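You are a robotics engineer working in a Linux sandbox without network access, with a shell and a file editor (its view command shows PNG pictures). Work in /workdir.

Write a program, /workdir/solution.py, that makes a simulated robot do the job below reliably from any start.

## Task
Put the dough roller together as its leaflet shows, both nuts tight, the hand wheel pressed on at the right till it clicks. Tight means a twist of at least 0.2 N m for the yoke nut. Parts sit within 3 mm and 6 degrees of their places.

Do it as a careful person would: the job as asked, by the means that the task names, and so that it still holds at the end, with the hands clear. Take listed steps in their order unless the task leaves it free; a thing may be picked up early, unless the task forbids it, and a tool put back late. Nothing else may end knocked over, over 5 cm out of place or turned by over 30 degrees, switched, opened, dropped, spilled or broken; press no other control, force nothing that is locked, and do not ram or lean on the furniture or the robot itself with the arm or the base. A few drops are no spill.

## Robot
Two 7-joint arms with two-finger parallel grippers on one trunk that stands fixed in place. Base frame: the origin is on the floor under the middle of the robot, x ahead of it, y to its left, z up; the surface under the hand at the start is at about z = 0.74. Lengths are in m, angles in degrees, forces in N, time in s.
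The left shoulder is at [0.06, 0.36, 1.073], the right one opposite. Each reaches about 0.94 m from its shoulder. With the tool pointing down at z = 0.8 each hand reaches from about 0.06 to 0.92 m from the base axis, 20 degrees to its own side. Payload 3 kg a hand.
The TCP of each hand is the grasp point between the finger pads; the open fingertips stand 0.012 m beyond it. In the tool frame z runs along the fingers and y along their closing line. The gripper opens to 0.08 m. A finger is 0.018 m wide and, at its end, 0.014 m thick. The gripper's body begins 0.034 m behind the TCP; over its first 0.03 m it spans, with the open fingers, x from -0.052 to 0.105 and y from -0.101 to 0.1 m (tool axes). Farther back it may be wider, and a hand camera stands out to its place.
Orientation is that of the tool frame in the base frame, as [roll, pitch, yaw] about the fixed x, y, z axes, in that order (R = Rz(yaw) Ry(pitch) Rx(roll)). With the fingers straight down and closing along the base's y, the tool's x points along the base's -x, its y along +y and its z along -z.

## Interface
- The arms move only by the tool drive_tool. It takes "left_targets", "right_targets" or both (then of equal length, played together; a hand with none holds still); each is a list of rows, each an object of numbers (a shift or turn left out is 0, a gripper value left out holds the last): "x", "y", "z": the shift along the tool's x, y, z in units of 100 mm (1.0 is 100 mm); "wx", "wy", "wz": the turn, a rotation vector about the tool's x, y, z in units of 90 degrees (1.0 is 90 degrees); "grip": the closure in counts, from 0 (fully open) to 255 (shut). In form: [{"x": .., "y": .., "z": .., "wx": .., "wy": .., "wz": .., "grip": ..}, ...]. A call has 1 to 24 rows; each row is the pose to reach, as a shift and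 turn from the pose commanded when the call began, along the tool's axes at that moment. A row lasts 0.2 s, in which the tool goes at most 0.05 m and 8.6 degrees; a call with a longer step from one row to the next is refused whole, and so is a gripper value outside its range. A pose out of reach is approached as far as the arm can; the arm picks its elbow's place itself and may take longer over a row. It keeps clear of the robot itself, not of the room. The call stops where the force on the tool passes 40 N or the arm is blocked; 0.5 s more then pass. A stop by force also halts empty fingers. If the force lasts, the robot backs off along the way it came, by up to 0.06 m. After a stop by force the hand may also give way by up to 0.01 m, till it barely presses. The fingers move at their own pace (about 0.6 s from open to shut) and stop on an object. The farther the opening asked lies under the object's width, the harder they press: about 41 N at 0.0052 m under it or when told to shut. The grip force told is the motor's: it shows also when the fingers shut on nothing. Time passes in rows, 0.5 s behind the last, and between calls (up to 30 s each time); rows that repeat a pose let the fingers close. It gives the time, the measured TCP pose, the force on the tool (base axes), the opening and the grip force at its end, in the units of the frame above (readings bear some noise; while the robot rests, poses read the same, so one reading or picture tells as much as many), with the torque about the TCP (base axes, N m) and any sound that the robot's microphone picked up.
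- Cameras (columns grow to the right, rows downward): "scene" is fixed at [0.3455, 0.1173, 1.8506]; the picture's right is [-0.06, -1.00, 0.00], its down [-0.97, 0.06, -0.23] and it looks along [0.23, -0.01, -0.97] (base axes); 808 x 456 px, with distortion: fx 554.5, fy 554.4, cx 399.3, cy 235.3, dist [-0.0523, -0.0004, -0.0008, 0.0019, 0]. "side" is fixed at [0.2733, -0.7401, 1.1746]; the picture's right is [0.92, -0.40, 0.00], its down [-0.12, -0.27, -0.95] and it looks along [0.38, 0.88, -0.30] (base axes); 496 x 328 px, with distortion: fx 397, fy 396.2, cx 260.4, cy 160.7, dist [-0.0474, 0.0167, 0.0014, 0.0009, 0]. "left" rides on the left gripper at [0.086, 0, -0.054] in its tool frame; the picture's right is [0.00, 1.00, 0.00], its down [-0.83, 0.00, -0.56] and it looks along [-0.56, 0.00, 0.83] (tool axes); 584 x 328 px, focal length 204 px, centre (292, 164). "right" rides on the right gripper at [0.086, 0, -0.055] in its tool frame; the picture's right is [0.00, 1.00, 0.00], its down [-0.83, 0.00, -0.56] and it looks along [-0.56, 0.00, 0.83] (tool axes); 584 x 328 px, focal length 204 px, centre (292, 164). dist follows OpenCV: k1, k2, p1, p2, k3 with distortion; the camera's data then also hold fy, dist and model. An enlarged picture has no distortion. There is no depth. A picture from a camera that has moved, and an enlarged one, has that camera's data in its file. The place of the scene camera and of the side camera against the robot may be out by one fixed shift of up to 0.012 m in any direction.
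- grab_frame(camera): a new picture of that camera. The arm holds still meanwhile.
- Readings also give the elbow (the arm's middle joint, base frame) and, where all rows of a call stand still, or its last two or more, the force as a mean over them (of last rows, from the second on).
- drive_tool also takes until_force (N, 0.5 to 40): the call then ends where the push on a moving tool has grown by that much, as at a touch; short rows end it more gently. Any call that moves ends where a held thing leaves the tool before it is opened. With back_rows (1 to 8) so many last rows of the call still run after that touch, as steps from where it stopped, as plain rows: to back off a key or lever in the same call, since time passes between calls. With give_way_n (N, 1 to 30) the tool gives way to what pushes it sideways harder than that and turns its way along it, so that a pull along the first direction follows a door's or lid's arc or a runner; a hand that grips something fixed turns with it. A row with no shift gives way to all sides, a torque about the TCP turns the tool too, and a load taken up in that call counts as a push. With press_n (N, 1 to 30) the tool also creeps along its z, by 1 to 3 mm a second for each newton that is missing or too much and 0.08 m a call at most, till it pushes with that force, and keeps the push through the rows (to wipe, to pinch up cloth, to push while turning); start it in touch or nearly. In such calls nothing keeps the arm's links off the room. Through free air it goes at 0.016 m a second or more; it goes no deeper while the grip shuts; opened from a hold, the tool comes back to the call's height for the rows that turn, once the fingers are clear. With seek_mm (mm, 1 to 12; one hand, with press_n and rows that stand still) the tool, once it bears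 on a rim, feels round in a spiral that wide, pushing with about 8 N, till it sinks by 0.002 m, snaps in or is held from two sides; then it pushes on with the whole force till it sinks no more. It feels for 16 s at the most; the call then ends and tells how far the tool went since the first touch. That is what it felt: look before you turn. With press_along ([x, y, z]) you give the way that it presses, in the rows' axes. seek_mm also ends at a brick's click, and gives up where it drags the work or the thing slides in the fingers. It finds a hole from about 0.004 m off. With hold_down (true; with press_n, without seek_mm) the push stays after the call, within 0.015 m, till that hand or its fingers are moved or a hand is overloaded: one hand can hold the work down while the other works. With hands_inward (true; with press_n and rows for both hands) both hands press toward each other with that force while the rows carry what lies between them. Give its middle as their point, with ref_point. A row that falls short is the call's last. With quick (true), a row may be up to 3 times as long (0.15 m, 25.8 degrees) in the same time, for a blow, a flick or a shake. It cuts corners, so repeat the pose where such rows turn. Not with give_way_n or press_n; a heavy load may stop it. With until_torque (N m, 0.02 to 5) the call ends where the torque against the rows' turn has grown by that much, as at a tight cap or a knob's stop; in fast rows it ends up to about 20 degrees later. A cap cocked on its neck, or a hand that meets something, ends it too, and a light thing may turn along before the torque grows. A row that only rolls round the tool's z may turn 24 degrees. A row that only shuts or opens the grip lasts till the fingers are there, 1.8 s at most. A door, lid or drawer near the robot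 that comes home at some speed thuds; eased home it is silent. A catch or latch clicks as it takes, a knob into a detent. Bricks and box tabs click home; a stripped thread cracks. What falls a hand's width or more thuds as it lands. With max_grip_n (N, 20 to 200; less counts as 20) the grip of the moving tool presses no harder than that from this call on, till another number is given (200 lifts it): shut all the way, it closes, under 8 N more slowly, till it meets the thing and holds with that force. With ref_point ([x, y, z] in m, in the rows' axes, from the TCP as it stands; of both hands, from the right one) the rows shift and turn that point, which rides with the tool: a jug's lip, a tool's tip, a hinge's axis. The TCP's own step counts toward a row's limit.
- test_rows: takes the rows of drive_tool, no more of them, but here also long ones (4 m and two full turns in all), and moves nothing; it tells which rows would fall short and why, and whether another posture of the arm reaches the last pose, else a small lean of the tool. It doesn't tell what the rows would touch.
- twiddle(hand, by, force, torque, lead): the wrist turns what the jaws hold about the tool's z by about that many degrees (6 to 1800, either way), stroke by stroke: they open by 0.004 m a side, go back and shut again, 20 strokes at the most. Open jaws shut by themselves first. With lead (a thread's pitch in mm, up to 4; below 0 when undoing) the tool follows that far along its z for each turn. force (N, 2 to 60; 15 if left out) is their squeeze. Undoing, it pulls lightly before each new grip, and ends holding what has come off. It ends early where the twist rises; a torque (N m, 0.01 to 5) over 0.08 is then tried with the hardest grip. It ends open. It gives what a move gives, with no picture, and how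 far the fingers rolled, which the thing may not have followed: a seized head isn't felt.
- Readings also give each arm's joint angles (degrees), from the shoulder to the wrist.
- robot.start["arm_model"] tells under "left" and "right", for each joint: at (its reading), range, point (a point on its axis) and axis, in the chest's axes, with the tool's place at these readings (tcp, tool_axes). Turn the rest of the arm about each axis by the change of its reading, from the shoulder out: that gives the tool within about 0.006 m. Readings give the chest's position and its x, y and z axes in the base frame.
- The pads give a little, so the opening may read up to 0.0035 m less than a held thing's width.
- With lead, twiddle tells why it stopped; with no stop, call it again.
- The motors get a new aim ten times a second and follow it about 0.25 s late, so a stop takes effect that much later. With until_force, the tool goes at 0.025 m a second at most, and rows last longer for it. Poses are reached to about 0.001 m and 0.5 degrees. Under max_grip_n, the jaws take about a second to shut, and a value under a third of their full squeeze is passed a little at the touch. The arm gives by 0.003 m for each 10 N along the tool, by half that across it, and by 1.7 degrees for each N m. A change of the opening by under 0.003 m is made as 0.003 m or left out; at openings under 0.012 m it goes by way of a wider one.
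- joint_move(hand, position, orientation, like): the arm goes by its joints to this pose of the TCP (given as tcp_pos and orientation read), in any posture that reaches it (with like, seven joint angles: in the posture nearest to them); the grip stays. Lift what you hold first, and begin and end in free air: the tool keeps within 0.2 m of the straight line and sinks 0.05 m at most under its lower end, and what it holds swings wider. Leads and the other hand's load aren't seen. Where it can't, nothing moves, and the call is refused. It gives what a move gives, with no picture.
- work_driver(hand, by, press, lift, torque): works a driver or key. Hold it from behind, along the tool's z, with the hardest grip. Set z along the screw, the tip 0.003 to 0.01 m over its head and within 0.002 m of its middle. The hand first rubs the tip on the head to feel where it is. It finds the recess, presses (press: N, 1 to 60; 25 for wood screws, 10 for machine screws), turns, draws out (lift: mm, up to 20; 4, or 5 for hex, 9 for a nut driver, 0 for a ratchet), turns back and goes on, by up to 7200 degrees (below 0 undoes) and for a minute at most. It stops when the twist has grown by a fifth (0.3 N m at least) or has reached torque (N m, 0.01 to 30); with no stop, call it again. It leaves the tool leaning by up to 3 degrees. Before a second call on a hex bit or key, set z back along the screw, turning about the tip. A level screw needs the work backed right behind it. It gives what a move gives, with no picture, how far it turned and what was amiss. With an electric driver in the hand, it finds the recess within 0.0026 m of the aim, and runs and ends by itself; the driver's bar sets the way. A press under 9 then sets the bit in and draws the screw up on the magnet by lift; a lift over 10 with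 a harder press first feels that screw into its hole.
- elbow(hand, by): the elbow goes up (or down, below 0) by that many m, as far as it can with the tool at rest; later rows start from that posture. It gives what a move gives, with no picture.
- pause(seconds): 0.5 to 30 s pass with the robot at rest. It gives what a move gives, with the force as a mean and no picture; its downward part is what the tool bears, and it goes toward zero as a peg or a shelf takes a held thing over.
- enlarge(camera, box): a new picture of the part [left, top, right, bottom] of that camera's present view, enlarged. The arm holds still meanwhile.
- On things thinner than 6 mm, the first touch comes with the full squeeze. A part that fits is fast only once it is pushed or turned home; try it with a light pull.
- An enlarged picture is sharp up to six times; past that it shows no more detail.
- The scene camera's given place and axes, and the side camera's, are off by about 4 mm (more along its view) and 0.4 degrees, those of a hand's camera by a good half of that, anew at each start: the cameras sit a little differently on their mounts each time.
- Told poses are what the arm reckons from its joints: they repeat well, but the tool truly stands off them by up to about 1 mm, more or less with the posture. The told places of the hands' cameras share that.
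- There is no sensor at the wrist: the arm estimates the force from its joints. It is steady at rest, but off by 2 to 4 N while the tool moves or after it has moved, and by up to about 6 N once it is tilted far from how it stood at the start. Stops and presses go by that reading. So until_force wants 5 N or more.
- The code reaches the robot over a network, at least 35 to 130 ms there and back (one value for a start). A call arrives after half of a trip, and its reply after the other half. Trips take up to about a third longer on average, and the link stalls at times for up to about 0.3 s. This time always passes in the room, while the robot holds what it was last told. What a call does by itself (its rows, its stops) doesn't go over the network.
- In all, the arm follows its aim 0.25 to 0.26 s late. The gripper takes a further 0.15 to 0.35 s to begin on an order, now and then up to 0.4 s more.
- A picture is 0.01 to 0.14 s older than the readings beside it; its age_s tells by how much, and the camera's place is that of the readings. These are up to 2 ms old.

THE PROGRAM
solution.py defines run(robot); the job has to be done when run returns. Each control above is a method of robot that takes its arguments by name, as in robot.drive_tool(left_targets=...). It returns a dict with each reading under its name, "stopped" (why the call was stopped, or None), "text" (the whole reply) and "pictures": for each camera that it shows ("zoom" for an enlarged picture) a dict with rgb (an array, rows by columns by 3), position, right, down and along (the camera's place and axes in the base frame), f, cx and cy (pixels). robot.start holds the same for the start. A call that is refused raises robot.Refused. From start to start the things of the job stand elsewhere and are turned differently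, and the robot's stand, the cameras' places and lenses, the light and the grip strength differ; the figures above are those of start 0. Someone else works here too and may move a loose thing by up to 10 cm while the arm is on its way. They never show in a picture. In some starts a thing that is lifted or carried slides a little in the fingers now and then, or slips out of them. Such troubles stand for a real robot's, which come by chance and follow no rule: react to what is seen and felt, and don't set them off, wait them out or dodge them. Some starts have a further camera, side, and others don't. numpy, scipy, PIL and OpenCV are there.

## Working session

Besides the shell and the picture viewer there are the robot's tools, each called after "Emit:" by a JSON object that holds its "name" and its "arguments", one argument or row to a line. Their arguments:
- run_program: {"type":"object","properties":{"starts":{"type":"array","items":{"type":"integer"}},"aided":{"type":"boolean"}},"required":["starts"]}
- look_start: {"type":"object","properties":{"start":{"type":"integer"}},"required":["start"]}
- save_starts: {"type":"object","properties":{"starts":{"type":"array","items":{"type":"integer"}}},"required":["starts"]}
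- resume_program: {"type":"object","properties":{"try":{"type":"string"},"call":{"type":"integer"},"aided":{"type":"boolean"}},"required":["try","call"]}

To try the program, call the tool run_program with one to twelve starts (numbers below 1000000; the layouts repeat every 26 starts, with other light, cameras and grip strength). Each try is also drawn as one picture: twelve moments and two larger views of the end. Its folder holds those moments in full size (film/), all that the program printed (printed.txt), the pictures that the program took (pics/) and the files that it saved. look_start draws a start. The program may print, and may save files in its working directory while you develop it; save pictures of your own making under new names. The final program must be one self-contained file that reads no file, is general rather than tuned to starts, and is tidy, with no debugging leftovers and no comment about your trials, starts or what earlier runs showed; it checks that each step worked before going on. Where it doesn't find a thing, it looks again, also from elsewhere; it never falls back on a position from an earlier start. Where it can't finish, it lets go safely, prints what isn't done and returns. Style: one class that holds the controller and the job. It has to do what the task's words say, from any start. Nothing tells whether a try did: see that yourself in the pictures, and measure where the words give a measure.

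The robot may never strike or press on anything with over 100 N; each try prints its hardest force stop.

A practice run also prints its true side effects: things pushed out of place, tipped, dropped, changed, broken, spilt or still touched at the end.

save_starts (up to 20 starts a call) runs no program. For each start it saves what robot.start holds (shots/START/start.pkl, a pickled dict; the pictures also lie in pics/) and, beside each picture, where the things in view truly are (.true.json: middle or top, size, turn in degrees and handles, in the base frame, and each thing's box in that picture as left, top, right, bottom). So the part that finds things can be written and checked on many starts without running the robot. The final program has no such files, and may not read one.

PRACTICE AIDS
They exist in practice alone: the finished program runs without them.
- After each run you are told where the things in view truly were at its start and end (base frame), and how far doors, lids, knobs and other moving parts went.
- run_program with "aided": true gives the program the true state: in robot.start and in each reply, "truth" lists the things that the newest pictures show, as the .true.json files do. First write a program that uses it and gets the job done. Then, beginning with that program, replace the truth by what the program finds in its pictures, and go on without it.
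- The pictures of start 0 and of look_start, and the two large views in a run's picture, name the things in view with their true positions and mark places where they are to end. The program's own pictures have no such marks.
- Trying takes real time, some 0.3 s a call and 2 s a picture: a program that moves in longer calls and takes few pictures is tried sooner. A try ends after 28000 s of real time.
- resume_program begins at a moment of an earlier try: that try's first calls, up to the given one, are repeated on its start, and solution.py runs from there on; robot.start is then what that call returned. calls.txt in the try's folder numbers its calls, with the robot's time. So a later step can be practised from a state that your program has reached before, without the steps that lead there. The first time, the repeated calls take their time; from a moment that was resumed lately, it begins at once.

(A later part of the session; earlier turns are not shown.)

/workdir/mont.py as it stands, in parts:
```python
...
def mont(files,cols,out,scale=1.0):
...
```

View /workdir/runs/044_start57/film.png

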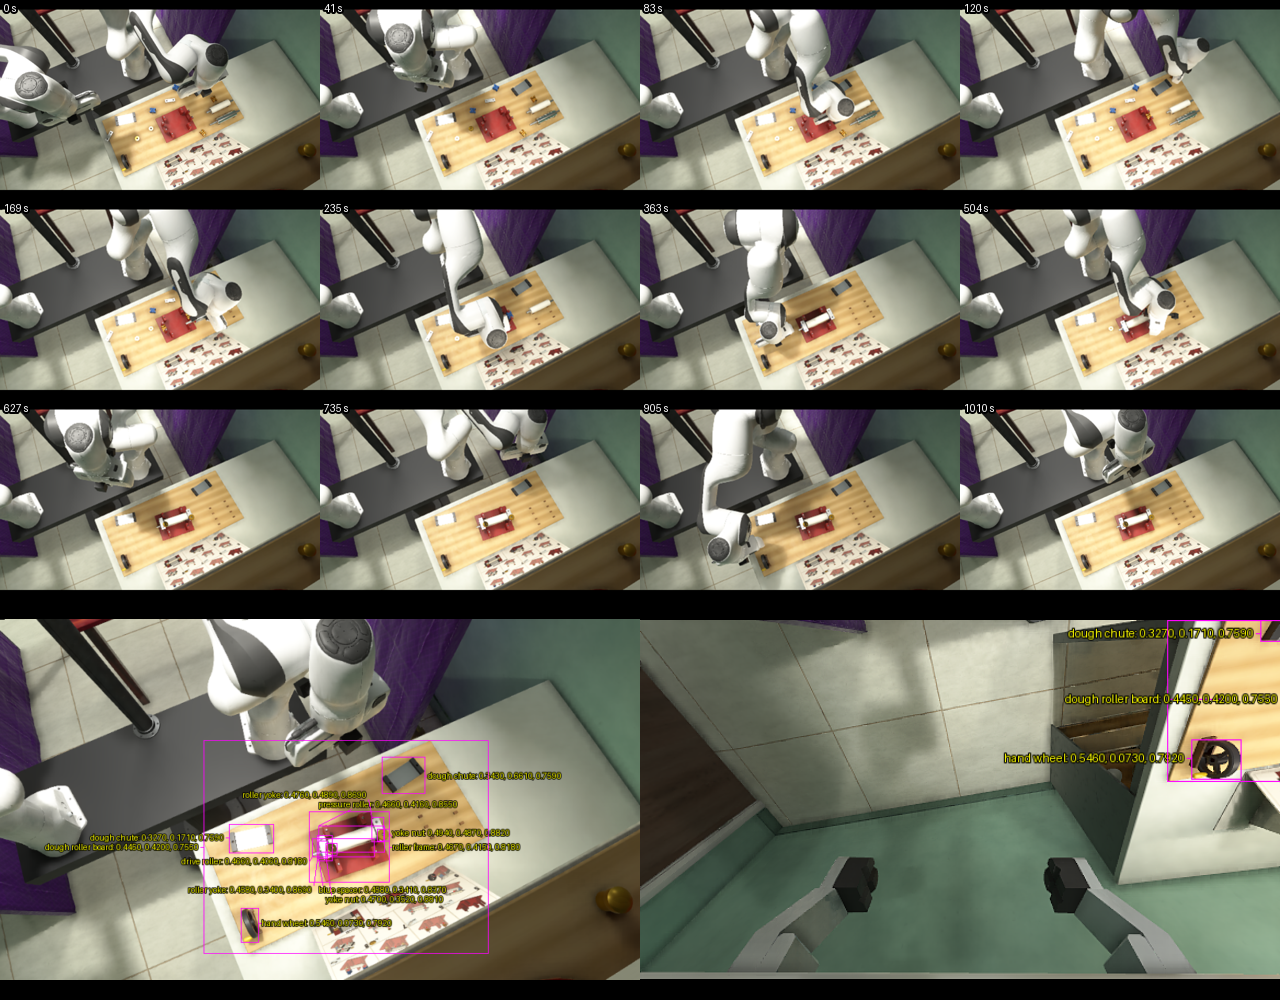

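View /workdir/runs/044_start41/film.png

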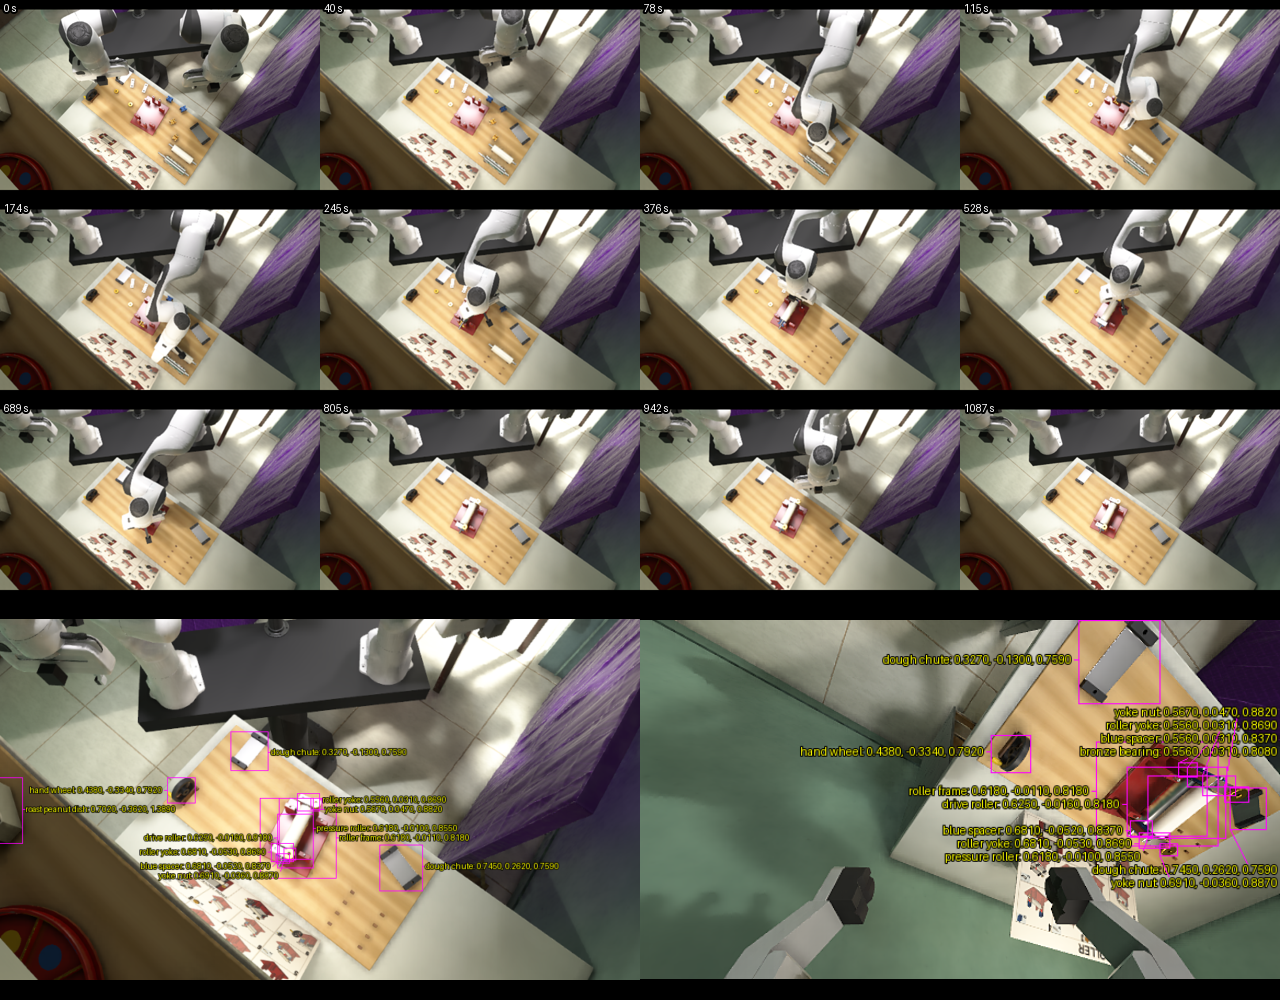

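```bash
cd /workdir && cat devlog.py && cat src/f1_robot.py
```

```text
import pickle, time, traceback, warnings
warnings.filterwarnings('ignore',message='Gimbal')
np.set_printoptions(precision=2,suppress=True,linewidth=220)
_LOG=open('log.txt','w'); _N=[0]; _J=[None]; _D=[0]; _C=[0]
def log(*a): print(*a,file=_LOG); _LOG.flush()
def brief(T): return '(%.1f %.1f %.1f | %s)'%(*T[:3,3],' '.join('%.1f'%a for a in Rotation.from_matrix(T[:3,:3]).as_euler('xyz',degrees=True)))
def draw(pic,items,others=()):
    im=pic.rgb[...,::-1].copy()
    for k,(body,where) in enumerate(items):
        _,px,_,_=edge_pixels(pic,body,where,[*others,*pic.fingers])
        for u,v in px:
            if 0<=u<im.shape[1]-1 and 0<=v<im.shape[0]-1: im[int(round(v)),int(round(u))]=[(0,255,0),(255,255,0),(255,0,255)][k%3]
    return im
_refit=refit; QUIET=[0]; _STACK=['']
_SH={id(k.shape):k.name for k in [FRAME,*STEPS]}; _SH[id(CHOCKS)]='chocks'
def refit(pictures,what,guesses,slack,others=(),*a,**k):
    r=_refit(pictures,what,guesses,slack,others,*a,**k)
    if not QUIET[0] and _STACK[-1] not in('search','recognise'):
        _N[0]+=1; w=r.where
        log(' '*_D[0]+'  fit%03d p%d %s %.2f/%.0f %s d'%(_N[0],getattr(pictures[0],'n',0),what.name,r.share,r.evidence,brief(w)),step_of(inv(guesses[0])@w),'n%d'%len(guesses))
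        pickle.dump(dict(pics=[getattr(p,'n',0) for p in pictures],what=what.name,guesses=guesses,slack=slack,others=[(_SH.get(id(b)),T) for b,T in others],where=w),open('fit%03d.pkl'%_N[0],'wb'))
    return r
_recognise=recognise
def recognise(picture,what,rough,level_at,others):
    _STACK.append('recognise'); r=_recognise(picture,what,rough,level_at,others); _STACK.pop()
    if not QUIET[0]:
        _N[0]+=1; log(' '*_D[0]+'  rec%03d p%d %s %.2f/%.0f %s'%(_N[0],getattr(picture,'n',0),what.name,r.share,r.evidence,brief(r.where)))
        pickle.dump(dict(pics=[getattr(picture,'n',0)],what=what.name,guesses=[rough],slack=FLAT,others=[(_SH.get(id(b)),T) for b,T in others],where=r.where),open('fit%03d.pkl'%_N[0],'wb'))
    return r
_picture=DoughRollerJob.picture
def _p(self,camera,*a,**k):
    p=_picture(self,camera,*a,**k); p.n=_C[0]
    if not QUIET[0]: pickle.dump(dict(png=cv2.imencode('.jpg',p.rgb,[cv2.IMWRITE_JPEG_QUALITY,95])[1],view=p.view,f=p.f,centre=p.centre,hand=None if camera is self.scene else (self.width(camera),self.tool(camera))),open('p%04d.pkl'%p.n,'wb'))
    return p
DoughRollerJob.picture=_p
def _short(x):
    if isinstance(x,np.ndarray): return brief(x) if x.shape==(4,4) else str(x)
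    if isinstance(x,Record):
        if hasattr(x,'goal'): return '<move %s %s cost %.1f lift %.1f w %.0f/%.0f grasp %s to %s>'%(x.item.kind.name,x.arm.name,x.cost,x.lift,x.width,getattr(x,'opening',0),brief(x.grasp),brief(x.goal) if x.seat is None else 'S'+brief(x.seat))
        if hasattr(x,'kind'): return '<%s %s>'%(x.kind.name,brief(x.where))
        return getattr(x,'name','rec')
    if isinstance(x,(list,tuple)): return '['+', '.join(map(_short,x[:3]))+(' ..%d'%len(x) if len(x)>3 else '')+']'
    return '%.2f'%x if isinstance(x,float) else str(x)
EVENTS=[]
def _trace(name,entry=True,args=True):
    f=getattr(DoughRollerJob,name)
    def g(self,*a,**k):
        _J[0]=self
        if name=='plan' and not QUIET[0]: dump(self,'state%04d.pkl'%_C[0])
        if entry: log(' '*_D[0]+'> %s #%d t%.0f'%(name,_C[0],self.reading['time']),*(map(_short,a) if args else ()))
        _D[0]+=1; t=time.process_time(); _STACK.append(name)
        try: r=f(self,*a,**k)
        finally: _D[0]-=1; _STACK.pop()
        if r is False or name=='review' or (name=='plan' and r is None): EVENTS.append('%s#%d'%(name,_C[0]))
        if (entry and r is not True and r is not None) or r is False or name=='plan': log(' '*_D[0]+'< %s'%name,'FAILED' if r is False else _short(r),'cpu %.1f'%(time.process_time()-t),*([] if entry else map(_short,a)))
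        return r
    setattr(DoughRollerJob,name,g)
_call=DoughRollerJob.call
def _logged(self,control,**k):
    _C[0]+=1; r=_call(self,control,**k)
    extra=[l for l in r['text'].split('\n') if l and not l.startswith(('stops so far','hardest press','left_','right_','chest','time','left joints','right joints','every row','stopped'))] if control not in('enlarge','grab_frame') else []
    h=k.get('hand') or ('left' if 'left_targets' in k else 'right')
    if extra or r.get('stopped'): log(' '*_D[0]+'  !',_C[0],control,h,(r.get('stopped') or '')[:110],' / '.join(extra)[:200])
    if control in('drive_tool','pause') and (len(k)>1 or _STACK[-1] in('screw','start_thread') or control!='drive_tool' or 'grip' in k[h+'_targets'][0] or _STACK[-1]=='press'):
        log(' '*_D[0]+'  .',_C[0],k.get('until_force',''),brief(tool_of(r,h)),'F',r[h+'_wrist_force'],'T',r[h+'_torque'],'w %.1f'%(r[h+'_width']*1000),k.get('until_torque',''),*([np.round(r[h+'_joint angles']).astype(int)] if _STACK[-1] in('screw','start_thread') else []))
    return r
DoughRollerJob.call=_logged
for _n in 'calibrate find_board find_leaflet find_frame align_scene find_parts plan plan_held locate review withdraw'.split(): _trace(_n)
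for _n in 'take insert sight start_thread screw press push_hub check_seat set_down search'.split(): _trace(_n,True,False)
for _n in 'travel'.split(): _trace(_n,False)
_feel=DoughRollerJob.feel
def _f(self,arm,goal,*a,**k):
    r=_feel(self,arm,goal,*a,**k); log(' '*_D[0]+'  feel left %.1f'%r,self.frame[:3,:3].T@(goal-self.tool(arm))[:3,3],wrist_check(self,arm)); return r
START=[None]
def wrist_check(job,arm):
    st=START[0]; m=st['arm_model'][arm.name]; T=SAME; c=np.array(st['chest position'])*1000
    for k,(p,a,q0,q1) in enumerate(zip(m['point'],m['axis'],m['at'],job.reading[arm.name+'_joint angles'])):
        p=np.array(p)*1000+c
        if k==5: W,A=apply(T,p),T[:3,:3]@a
        T=T@pose(p)@turn(a,q1-q0)@pose(-p)
    P=posture(arm,job.tool(arm)); d=unit(P.balls[3]-P.balls[0]); A=A*np.sign(A@d)
    return 'wrist err %s %s bend %.0f str %.0f'%((W-15*A-P.balls[0]).round(),(W+90*A-P.balls[3]).round(),P.bend,P.stretch)+' Q %s %s'%(arm.name,job.reading[arm.name+'_joint angles'])
DoughRollerJob.feel=_f
def dump(job,name):
    pickle.dump(dict(board=job.board,frame=job.frame,leaflet=job.leaflet,scene=job.scene.trim,field=job.field,parts=[(p.kind.name,p.where,p.seat) for p in job.parts],arms=[(a.trim,a.grasp,None if a.holds is None else [p is a.holds for p in job.parts].index(True)) for a in job.arms],call=_C[0]),open(name,'wb'))
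def load(job,path):
    d=pickle.load(open(path,'rb')); K={k.name:k for k in STEPS}
    job.board,job.frame,job.leaflet=d['board'],d['frame'],d['leaflet']; job.parts=[Record(kind=K[n],where=w,seat=s) for n,w,s in d['parts']]
    for a,(t,g,h) in zip(job.arms,d['arms']): a.trim,a.grasp,a.holds=t,g,None if h is None else job.parts[h]
    _C[0]=d['call']; job.scene.trim=d.get('scene',SAME); job.field=d.get('field',job.field)
def resume(robot,folder,call):
    START[0]=pickle.load(open(folder+'/start.pkl','rb')); job=DoughRollerJob(Record(start=START[0])); job.robot=robot; load(job,folder+'/state%04d.pkl'%call)
    job.call('pause',seconds=0.5)
    for a in job.arms: a.aim=job.tool(a)
    return job
def run(robot):
    pickle.dump({k:v for k,v in robot.start.items() if k!='truth'},open('start.pkl','wb'))
    START[0]=robot.start; job=DoughRollerJob(robot); t=time.time()
    try: job.run()
    except Exception: log(traceback.format_exc()); print(traceback.format_exc()[-600:])
    print('calls',_C[0],'sim %.0f real %.0f cpu %.0f'%(job.reading['time'],time.time()-t,time.process_time()),' '.join(EVENTS[:25]))
# -------------------------------------------------------------------------------------- the job

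TABLE_Z = 740
HOVER = 70  # how far over a grasp the hand stops to look
RELEASE = 5  # how much wider the fingers open to let go
SEATED = 2.2  # how far from its seat a part may be seen to sit
THREAD_START, PITCH = 6.0, 1.0  # how far over its seat a nut takes the thread, and how far it sinks in a turn
STROKE = 192  # the longest stroke round a nut
SNUG, TIGHT = 0.25, 0.35  # N m that end a stroke: once the nut should be down, and before
# Sideways offsets with which a part is offered to its guides, one after another.
OFFSETS = np.array([(0, 0), (0, 0)] + [(radius * np.cos(angle), radius * np.sin(angle))
                                       for radius, first in ((0.8, 0), (1.4, 45), (1.9, 0))
                                       for angle in np.radians(first + np.array((0, 180, 90, 270)))])


class DoughRollerJob:
    """Drives the robot, keeps track of where everything is, and works through the leaflet."""

    def __init__(self, robot):
        self.robot = robot
        self.reading = robot.start
        self.arms = [arm_of(robot.start, name) for name in ("left", "right")]
        self.scene = camera_of(robot.start, "scene")
        # Till they are found, board, frame and leaflet are taken to be where the scene camera points.
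        overview = picture_of(robot.start["pictures"]["scene"])
        self.board = self.frame = pose(on_level(overview, self.scene.centre, TABLE_Z + BOARD_SIZE[2]))
        self.leaflet = LEAFLET_ZONE, self.board
        self.field = np.vstack([arc((0, 0, 0), 2, radius, spacing=40)[:, :3] for radius in (60, 150, 250)])
        self.parts = []
        self.mirages = []  # places where a part was looked for in vain from close by
        self.setbacks = []  # tool poses at which an arm has failed
        self.sounds = ""

    # -- readings and motion

    def call(self, control, **arguments):
        """Use one of the robot's controls, and keep its readings and what was heard."""
        reply = getattr(self.robot, control)(**arguments)
        if "left_tcp_pos" in reply:
            self.reading = reply
        self.sounds += str(reply.get("heard", ""))
        return reply

    def tool(self, arm):
        return tool_of(self.reading, arm.name)

    def width(self, arm):
        return self.reading[arm.name + "_width"] * 1000

    def joints(self, arm):
        return np.array(self.reading[arm.name + "_joint angles"])

    def force(self, arm):
        return np.array(self.reading[arm.name + "_wrist_force"])

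    def held_pose(self, arm):
        return self.tool(arm) @ inv(arm.grasp)

    def drive(self, arm, poses, stride=45, settle=True, **options):
        """Move the tool through poses; False if it was stopped.

        Rows count from the commanded pose, which is tracked here. The joints stick a little, so
        small misses correct that reckoning only in part, and not at all while the tool pushes.
        """
        steps = in_steps(arm.aim, poses, stride)
        while steps:
            batch, steps = steps[:24], steps[24:]
            reply = self.call("drive_tool", **{arm.name + "_targets": rows_for(arm.aim, batch)}, **options)
            if reply["stopped"]:
                arm.aim = self.tool(arm)
                return False
            miss = step_of(inv(batch[-1]) @ self.tool(arm)) * settle
            arm.aim = batch[-1] @ motion(miss * np.clip(max(norm(miss[:3]), 2 * norm(miss[3:])) - 0.8, 0.25, 1))
            steps = in_steps(arm.aim, steps, 49, 8.5)
        return True

    def fly(self, arm, way):
        """Follow a route piece by piece; the elbow wanders sideways and is put back on top each time."""
        steps = in_steps(arm.aim, way, 45)
        for first in range(0, len(steps), 8):
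            piece = steps[first:first + 8]
            if not self.drive(arm, piece):
                return False
            if abs(self.joints(arm)[2]) > 12 and gap(self.tool(arm), piece[-1])[0] < 8:
                self.change_posture(arm, piece[-1], elbow_up(arm, self.joints(arm)))
        return True

    def change_posture(self, arm, tool, angles):
        """Go by the joints to a pose, in the posture nearest to these angles, if the robot can."""
        attitude = Rotation.from_matrix(tool[:3, :3]).as_euler("xyz", degrees=True)
        with suppress(self.robot.Refused):
            reply = self.call("joint_move", hand=arm.name, position=(tool[:3, 3] / 1000).tolist(),
                              orientation=attitude.tolist(), like=list(map(float, angles)))
            arm.aim = self.tool(arm) if reply["stopped"] else tool

    def flipped(self, arm):
        """Whether the wrist has tipped over backward, where it soon gets stuck."""
        roll, bend = self.joints(arm)[4:6]
        return bend < 0 or abs(roll) > 145

    def unwind(self, arm):
        """Put the flipped wrist of an empty hand right, high above the table."""
        if self.flipped(arm) and not arm.holds:
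            self.drive(arm, [shift(z=excess(arm.shoulder[2], arm.aim[2, 3])) @ arm.aim])
            self.change_posture(arm, arm.home, [angle for _, _, angle in arm.joints])

    def feel(self, arm, goal, stride=4, force=9):
        """Move straight to a pose, but only till the tool touches something; give the mm left."""
        self.drive(arm, [goal], stride, until_force=force)
        return gap(self.tool(arm), goal)[0]

    def grip(self, arm, opening):
        counts = int(np.clip(round(255 * (1 - opening / 80)), 0, 255))
        self.call("drive_tool", **{arm.name + "_targets": [{"grip": counts}]})

    def in_reach(self, arm, poses):
        """Ask the robot whether the arm gets to all these poses in turn."""
        rows = rows_for(arm.aim, thinned(poses, 24))
        return "fall short" not in self.call("test_rows", **{arm.name + "_targets": rows})["text"]

    def loose(self):
        return [item for item in self.parts if item.seat is None and all(item is not arm.holds for arm in self.arms)]

    def bodies(self, *without):
        """The frame and the parts that are not held, as shapes with poses."""
        without = [*without, *(arm.holds for arm in self.arms)]
        return [(FRAME.shape, self.frame)] + [
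            (item.kind.shape, item.where if item.seat is None else self.frame @ item.seat)
            for item in self.parts if all(item is not other for other in without)]

    def sight_blocks(self, *without):
        """What may hide a part from a camera."""
        return [(CHOCKS, self.board), *self.bodies(*without)]

    def ground(self, *without):
        """The height map of the table with all that stands on it."""
        fixed = [(BOARD.shape, self.board), self.leaflet]
        return height_map(self.board[:3, 3], self.board[2, 3] - BOARD_SIZE[2], fixed + self.bodies(*without))

    def carried(self, arm):
        """Points on the hand and on what it holds, in the tool frame."""
        points = hand_points(self.width(arm))
        if arm.holds:
            points = np.vstack([points, apply(inv(arm.grasp), skin([arm.holds.kind.shape.bounds], 6.5))])
        return points

    def go(self, arm, goal):
        """Take the tool over everything toward a pose, as far as it gets."""
        if gap(self.tool(arm), goal)[0] > 30:
            self.unwind(arm)
            self.fly(arm, route(arm, self.tool(arm), goal, self.ground(), self.carried(arm)))

    def make_way(self, arm):
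        """Get one arm ready to move, and send the other home."""
        for other in self.arms:
            if other is not arm:
                self.go(other, other.home)
        self.unwind(arm)

    def travel(self, arm, goal, opening=None):
        """Take the tool over everything to a pose in free air; False if it cannot get there."""
        self.make_way(arm)
        points = np.vstack([self.carried(arm), hand_points(self.width(arm) if opening is None else opening)])
        way = route(arm, self.tool(arm), goal, self.ground(), points)
        if not self.in_reach(arm, way):
            return False
        if opening is not None and self.drive(arm, way[:1]):
            self.grip(arm, opening)
        return self.fly(arm, way) and gap(self.tool(arm), goal)[0] < 8

    # -- pictures

    def picture(self, camera, point=None, radius=None):
        """A picture from the scene camera or from a hand's, enlarged round a point if one is given."""
        carrier = SAME if camera is self.scene else self.tool(camera)
        pixel = half = camera.size / 2
        if point is not None:
            local = apply(inv(carrier @ camera.mount @ camera.trim), point)
            slant = local[:2] / max(local[2], 1)
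            half = np.clip(camera.f * radius / max(local[2], 1), camera.size / 12, half)
            pixel = camera.centre + camera.f * slant * (1 + camera.barrel * slant @ slant)
            pixel = np.clip(pixel, half, camera.size - half)
        box = [int(value) for value in np.round([*(pixel - half), *(pixel + half)])]
        data = self.call("enlarge", camera=camera.name, box=box)["pictures"]["zoom"]
        fingers = [] if camera is self.scene else [(finger_shape(self.width(camera)), carrier), (HOUSING, carrier)]
        return picture_of(data, camera.trim, fingers)

    def clear_view(self):
        """Perch the hands where they hide least of the board from the scene camera."""
        points = apply(self.board, self.field)
        for arm in sorted(self.arms, key=lambda arm: -gap(self.tool(arm), arm.home)[0]):
            hiding = [shade(arm, tool, self.scene.mount[:3, 3], points) for tool in arm.perches]
            self.go(arm, arm.perches[np.argmin(hiding + 0.004 * np.arange(len(hiding)))])

    def viewpoints(self, point, distance):
        """Bring one hand's camera after another to bear on a point, each time from a new side."""
        attitudes = np.array([turn(Z, yaw) @ turn(Y, lean) @ DOWN
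                              for yaw, lean in product(range(0, 360, 15), (-12, 0, 14))])
        cameras = attitudes @ self.arms[0].mount
        tools = np.array([pose(point - camera[:3, 2] * distance - camera[:3, 3]) for camera in cameras]) @ attitudes
        ground, points = self.ground(), hand_points(80)
        blocked = [0 if headroom(ground, apply(tool, points))[-1] > 25 else np.inf for tool in tools]
        costs = np.array([strain(arm, tools, ground) + blocked + (np.inf if arm.holds else 0) for arm in self.arms])
        while np.isfinite(costs.min()):
            side, index = np.unravel_index(costs.argmin(), costs.shape)
            likeness = np.exp(-(norm(cameras[:, :3, 2] - cameras[index, :3, 2], axis=1) / 0.5) ** 2)
            costs = np.where(likeness > 0.85, np.inf, costs + 8 * likeness + (np.arange(2) != side)[:, None] * 4)
            if self.travel(self.arms[side], tools[index]):
                yield self.arms[side]

    def outlooks(self, point, distance=300):
        """Cameras that see a point: first the scene camera, then the hands' from some sides."""
        self.clear_view()
        return chain([self.scene], islice(self.viewpoints(point, distance), 3))
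```

```bash
cd /workdir && for s in 57 41; do echo == $s; awk '{n=$4; if(n!=p){if(p!="")printf "%s-%s(%ss):%s x%d | ", a,b,t,p,c; a=$1;t=$2;c=0}; c++; b=$1; p=n} END{print ""}' runs/044_start$s/calls.txt | tr '|' '\n' | awk -F'[-(]' '$1>190 && $1<520' | tr '\n' '|' | sed 's/drive_tool/D/g; s/enlarge/E/g; s/joint_move/J/g; s/grab_frame/G/g'; echo; done; cat mont.py
```

```text
== 57
 191-191(222.8s):J x1 | 192-192(223.6s):D x1 | 193-193(223.7s):E x1 | 194-197(225.2s):D x4 | 198-198(230.9s):test_rows x1 | 199-201(233.1s):D x3 | 202-203(236.3s):E x2 | 204-204(239.5s):D x1 | 205-206(239.6s):E x2 | 207-211(242.1s):D x5 | 212-212(249.2s):E x1 | 213-214(252.6s):test_rows x2 | 215-217(253.5s):D x3 | 218-218(258.0s):J x1 | 219-219(259.8s):D x1 | 220-220(259.9s):E x1 | 221-224(261.4s):D x4 | 225-225(267.6s):test_rows x1 | 226-227(269.8s):D x2 | 228-229(271.6s):E x2 | 230-230(275.0s):D x1 | 231-232(275.1s):E x2 | 233-237(277.3s):D x5 | 238-238(283.5s):E x1 | 239-240(284.4s):test_rows x2 | 241-243(285.3s):D x3 | 244-244(290.3s):J x1 | 245-245(292.5s):D x1 | 246-246(293.8s):J x1 | 247-247(295.0s):D x1 | 248-248(295.0s):E x1 | 249-252(296.3s):D x4 | 253-253(302.9s):test_rows x1 | 254-256(305.1s):D x3 | 257-258(308.8s):E x2 | 259-259(311.0s):D x1 | 260-261(311.1s):E x2 | 262-266(313.2s):D x5 | 267-267(319.5s):E x1 | 268-269(320.3s):test_rows x2 | 270-272(321.2s):D x3 | 273-273(325.8s):J x1 | 274-274(327.0s):D x1 | 275-275(327.1s):E x1 | 276-279(328.5s):D x4 | 280-280(334.6s):test_rows x1 | 281-282(336.8s):D x2 | 283-284(338.3s):E x2 | 285-285(340.3s):D x1 | 286-287(340.4s):E x2 | 288-292(342.6s):D x5 | 293-293(348.8s):E x1 | 294-295(349.7s):test_rows x2 | 296-299(350.6s):D x4 | 300-300(355.8s):E x1 | 301-304(357.2s):D x4 | 305-305(363.0s):test_rows x1 | 306-307(365.4s):D x2 | 308-309(367.4s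):E x2 | 310-310(369.4s):D x1 | 311-312(369.4s):E x2 | 313-397(371.5s):D x85 | 398-398(582.2s):E x1 | 399-400(582.8s):test_rows x2 | 401-405(583.7s):D x5 | 406-406(590.8s):E x1 | 407-410(592.1s):D x4 | 411-411(598.1s):test_rows x1 | 412-413(600.3s):D x2 | 414-415(601.1s):E x2 | 416-416(603.1s):D x1 | 417-418(603.2s):E x2 | 419-429(605.2s):D x11 | 430-430(628.3s):J x1 | 431-454(628.3s):E x24 | 455-455(635.4s):test_rows x1 | 456-456(637.6s):D x1 | 457-457(639.1s):J x1 | 458-458(641.3s):D x1 | 459-459(642.7s):J x1 | 460-460(644.7s):D x1 | 461-461(645.8s):J x1 | 462-472(645.8s):E x11 | 473-473(650.3s):test_rows x1 | 474-475(652.5s):D x2 | 476-486(653.3s):E x11 | 487-487(657.8s):test_rows x1 | 488-490(660.0s):D x3 | 491-491(664.4s):J x1 | 492-501(664.4s):E x10 | 502-502(668.4s):test_rows x1 | 503-504(670.6s):D x2 | 505-505(674.0s):J x1 | 506-506(674.8s):D x1 | 507-517(674.9s):E x11 | 518-518(679.1s):test_rows x1 | 519-521(681.3s):D x3 |
== 41
 193-193(277.2s):E x1 | 194-196(278.3s):test_rows x3 | 197-200(279.6s):D x4 | 201-201(286.5s):J x1 | 202-203(288.7s):D x2 | 204-204(289.7s):E x1 | 205-208(291.1s):D x4 | 209-209(297.3s):test_rows x1 | 210-211(299.6s):D x2 | 212-213(301.3s):E x2 | 214-214(304.6s):D x1 | 215-216(304.7s):E x2 | 217-221(307.1s):D x5 | 222-222(314.0s):E x1 | 223-225(316.1s):test_rows x3 | 226-229(317.4s):D x4 | 230-230(324.0s):J x1 | 231-231(324.1s):E x1 | 232-235(326.3s):D x4 | 236-236(332.9s):test_rows x1 | 237-238(335.1s):D x2 | 239-239(338.6s):J x1 | 240-241(338.7s):E x2 | 242-242(342.4s):D x1 | 243-244(342.5s):E x2 | 245-249(344.9s):D x5 | 250-250(351.8s):E x1 | 251-251(352.5s):test_rows x1 | 252-252(354.6s):D x1 | 253-253(354.7s):E x1 | 254-255(355.7s):test_rows x2 | 256-259(356.7s):D x4 | 260-260(363.6s):J x1 | 261-261(363.7s):E x1 | 262-265(365.1s):D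 x4 | 266-266(371.5s):test_rows x1 | 267-268(373.8s):D x2 | 269-270(375.3s):E x2 | 271-271(377.5s):D x1 | 272-273(377.7s):E x2 | 274-278(379.9s):D x5 | 279-279(386.7s):E x1 | 280-281(387.6s):test_rows x2 | 282-285(388.6s):D x4 | 286-286(393.7s):E x1 | 287-290(395.1s):D x4 | 291-291(401.8s):test_rows x1 | 292-293(404.0s):D x2 | 294-294(407.1s):J x1 | 295-296(407.2s):E x2 | 297-297(409.5s):D x1 | 298-299(409.7s):E x2 | 300-304(411.9s):D x5 | 305-305(418.2s):E x1 | 306-307(419.3s):test_rows x2 | 308-310(420.4s):D x3 | 311-311(424.0s):E x1 | 312-315(425.1s):D x4 | 316-316(432.0s):test_rows x1 | 317-318(434.2s):D x2 | 319-320(435.4s):E x2 | 321-321(437.6s):D x1 | 322-323(437.7s):E x2 | 324-407(439.9s):D x84 | 408-408(646.8s):E x1 | 409-410(647.4s):test_rows x2 | 411-414(648.5s):D x4 | 415-415(655.4s):J x1 | 416-416(655.5s):E x1 | 417-420(657.0s):D x4 | 421-421(663.3s):test_rows x1 | 422-423(665.5s):D x2 | 424-425(667.3s):E x2 | 426-426(669.4s):D x1 | 427-428(669.5s):E x2 | 429-440(671.6s):D x12 | 441-441(699.9s):E x1 | 442-442(700.5s):test_rows x1 | 443-443(701.9s):D x1 | 444-444(703.3s):J x1 | 445-445(703.4s):E x1 | 446-446(703.9s):test_rows x1 | 447-448(706.2s):D x2 | 449-449(709.8s):J x1 | 450-450(711.0s):D x1 | 451-451(711.2s):E x1 | 452-452(711.6s):test_rows x1 | 453-454(713.9s):D x2 | 455-455(715.4s):E x1 | 456-458(718.0s):D x3 | 459-459(722.9s):J x1 | 460-483(723.1s):E x24 | 484-484(731.5s):test_rows x1 | 485-486(733.7s):D x2 | 487-497(736.1s):E x11 | 498-498(741.3s):test_rows x1 | 499-499(744.3s):D x1 | 500-509(744.5s):E x10 | 510-510(749.1s):test_rows x1 | 511-512(751.3s):D x2 | 513-513(755.0s):J x1 | 514-524(755.1s):E x11 |
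import cv2,sys,numpy as np
def mont(files,cols,out,scale=1.0):
    ims=[cv2.imread(f) if isinstance(f,str) else f for f in files]
    if scale!=1: ims=[cv2.resize(i,None,fx=scale,fy=scale,interpolation=cv2.INTER_AREA if scale<1 else cv2.INTER_CUBIC) for i in ims]
    h=max(i.shape[0] for i in ims); w=max(i.shape[1] for i in ims)
    rows=(len(ims)+cols-1)//cols
    M=np.zeros((rows*h,cols*w,3),np.uint8)
    for k,i in enumerate(ims):
        M[k//cols*h:k//cols*h+i.shape[0],k%cols*w:k%cols*w+i.shape[1]]=i
    cv2.imwrite(out,M)
if __name__=='__main__':
    mont(sys.argv[4:],int(sys.argv[2]),sys.argv[1],float(sys.argv[3]))
```

```bash
cd /workdir && ls runs/044_start57/pics | sed -n 1,6p; ls runs/044_start57/pics | grep png | awk -F_ '$1>295 && $1<470' | tr '\n' ' '; echo; sed -n 405,432p runs/044_start57/calls.txt | tr '\n' '|'; echo; sed -n 415,446p runs/044_start41/calls.txt | tr '\n' '|'; ls runs/044_start41/pics | grep png | awk -F_ '$1>295 && $1<470' | tr '\n' ' '
```

```text
000_left.json
000_left.png
000_right.json
000_right.png
000_scene.json
000_scene.png
297_zoom.png 298_zoom.png 304_zoom.png 313_zoom.png 321_zoom.png 322_zoom.png 324_zoom.png 325_zoom.png 332_zoom.png 339_zoom.png 348_zoom.png 349_zoom.png 351_zoom.png 352_zoom.png 446_zoom.png 454_zoom.png 463_zoom.png 464_zoom.png 466_zoom.png 467_zoom.png 
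405 590.7 s drive_tool|406 590.8 s enlarge|407 592.1 s drive_tool|408 594.9 s drive_tool|409 596.0 s drive_tool|410 598.0 s drive_tool|411 598.1 s test_rows|412 600.3 s drive_tool|413 601.1 s drive_tool|414 601.1 s enlarge|415 602.1 s enlarge|416 603.1 s drive_tool|417 603.2 s enlarge|418 604.1 s enlarge|419 605.2 s drive_tool|420 606.8 s drive_tool|421 607.6 s drive_tool|422 612.9 s drive_tool|423 618.2 s drive_tool|424 619.0 s drive_tool|425 621.2 s drive_tool|426 622.0 s drive_tool|427 622.9 s drive_tool|428 625.2 s drive_tool|429 626.9 s drive_tool|430 628.3 s joint_move|431 628.3 s enlarge|432 628.7 s enlarge|
415 655.4 s joint_move|416 655.5 s enlarge|417 657.0 s drive_tool|418 659.8 s drive_tool|419 661.2 s drive_tool|420 663.1 s drive_tool|421 663.3 s test_rows|422 665.5 s drive_tool|423 667.2 s drive_tool|424 667.3 s enlarge|425 668.3 s enlarge|426 669.4 s drive_tool|427 669.5 s enlarge|428 670.5 s enlarge|429 671.6 s drive_tool|430 673.3 s drive_tool|431 674.2 s drive_tool|432 679.6 s drive_tool|433 685.6 s drive_tool|434 686.4 s drive_tool|435 687.4 s drive_tool|436 689.4 s drive_tool|437 694.9 s drive_tool|438 696.6 s drive_tool|439 698.3 s drive_tool|440 699.8 s drive_tool|441 699.9 s enlarge|442 700.5 s test_rows|443 701.9 s drive_tool|444 703.3 s joint_move|445 703.4 s enlarge|446 703.9 s test_rows|298_zoom.png 306_zoom.png 307_zoom.png 310_zoom.png 311_zoom.png 317_zoom.png 324_zoom.png 334_zoom.png 335_zoom.png 337_zoom.png 338_zoom.png 344_zoom.png 351_zoom.png 359_zoom.png 360_zoom.png 362_zoom.png 363_zoom.png 455_zoom.png 464_zoom.png 
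```

```bash
cd /workdir && cat > pc.py <<'E'
import sys,os,cv2
from mont import mont
def pics(run):
    calls=[int(l.split()[0]) for l in open('runs/%s/calls.txt'%run) if 'enlarge' in l]
    f=sorted((x for x in os.listdir('runs/%s/pics'%run) if x.endswith('zoom.png')),key=lambda x:int(x.split('_')[0]))
    return dict(zip(calls,['runs/%s/pics/'%run+x for x in f]))
if __name__=='__main__':
    P=pics(sys.argv[1]); ims=[]
    for c in map(int,sys.argv[4:]):
        im=cv2.imread(P[c]); cv2.putText(im,str(c),(5,20),0,0.7,(0,255,0),2); ims.append(im); print(c,P[c],im.shape)
    mont(ims,int(sys.argv[2]),'v/pc_%s.png'%sys.argv[1],float(sys.argv[3]))
E
python3 pc.py 044_start57 3 0.8 398 406 414 415 417 418 431 432 433; python3 pc.py 044_start41 3 0.8 408 416 424 425 427 428 441 445 451
```

```text
398 runs/044_start57/pics/446_zoom.png (328, 584, 3)
406 runs/044_start57/pics/454_zoom.png (328, 584, 3)
414 runs/044_start57/pics/463_zoom.png (328, 584, 3)
415 runs/044_start57/pics/464_zoom.png (328, 584, 3)
417 runs/044_start57/pics/466_zoom.png (328, 584, 3)
418 runs/044_start57/pics/467_zoom.png (328, 584, 3)
431 runs/044_start57/pics/481_zoom.png (455, 808, 3)
432 runs/044_start57/pics/482_zoom.png (455, 808, 3)
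433 runs/044_start57/pics/483_zoom.png (455, 808, 3)
408 runs/044_start41/pics/455_zoom.png (328, 584, 3)
416 runs/044_start41/pics/464_zoom.png (328, 584, 3)
424 runs/044_start41/pics/472_zoom.png (328, 584, 3)
425 runs/044_start41/pics/473_zoom.png (328, 584, 3)
427 runs/044_start41/pics/475_zoom.png (328, 584, 3)
428 runs/044_start41/pics/476_zoom.png (328, 584, 3)
441 runs/044_start41/pics/490_zoom.png (328, 584, 3)
445 runs/044_start41/pics/494_zoom.png (328, 584, 3)
451 runs/044_start41/pics/500_zoom.png (328, 584, 3)
```

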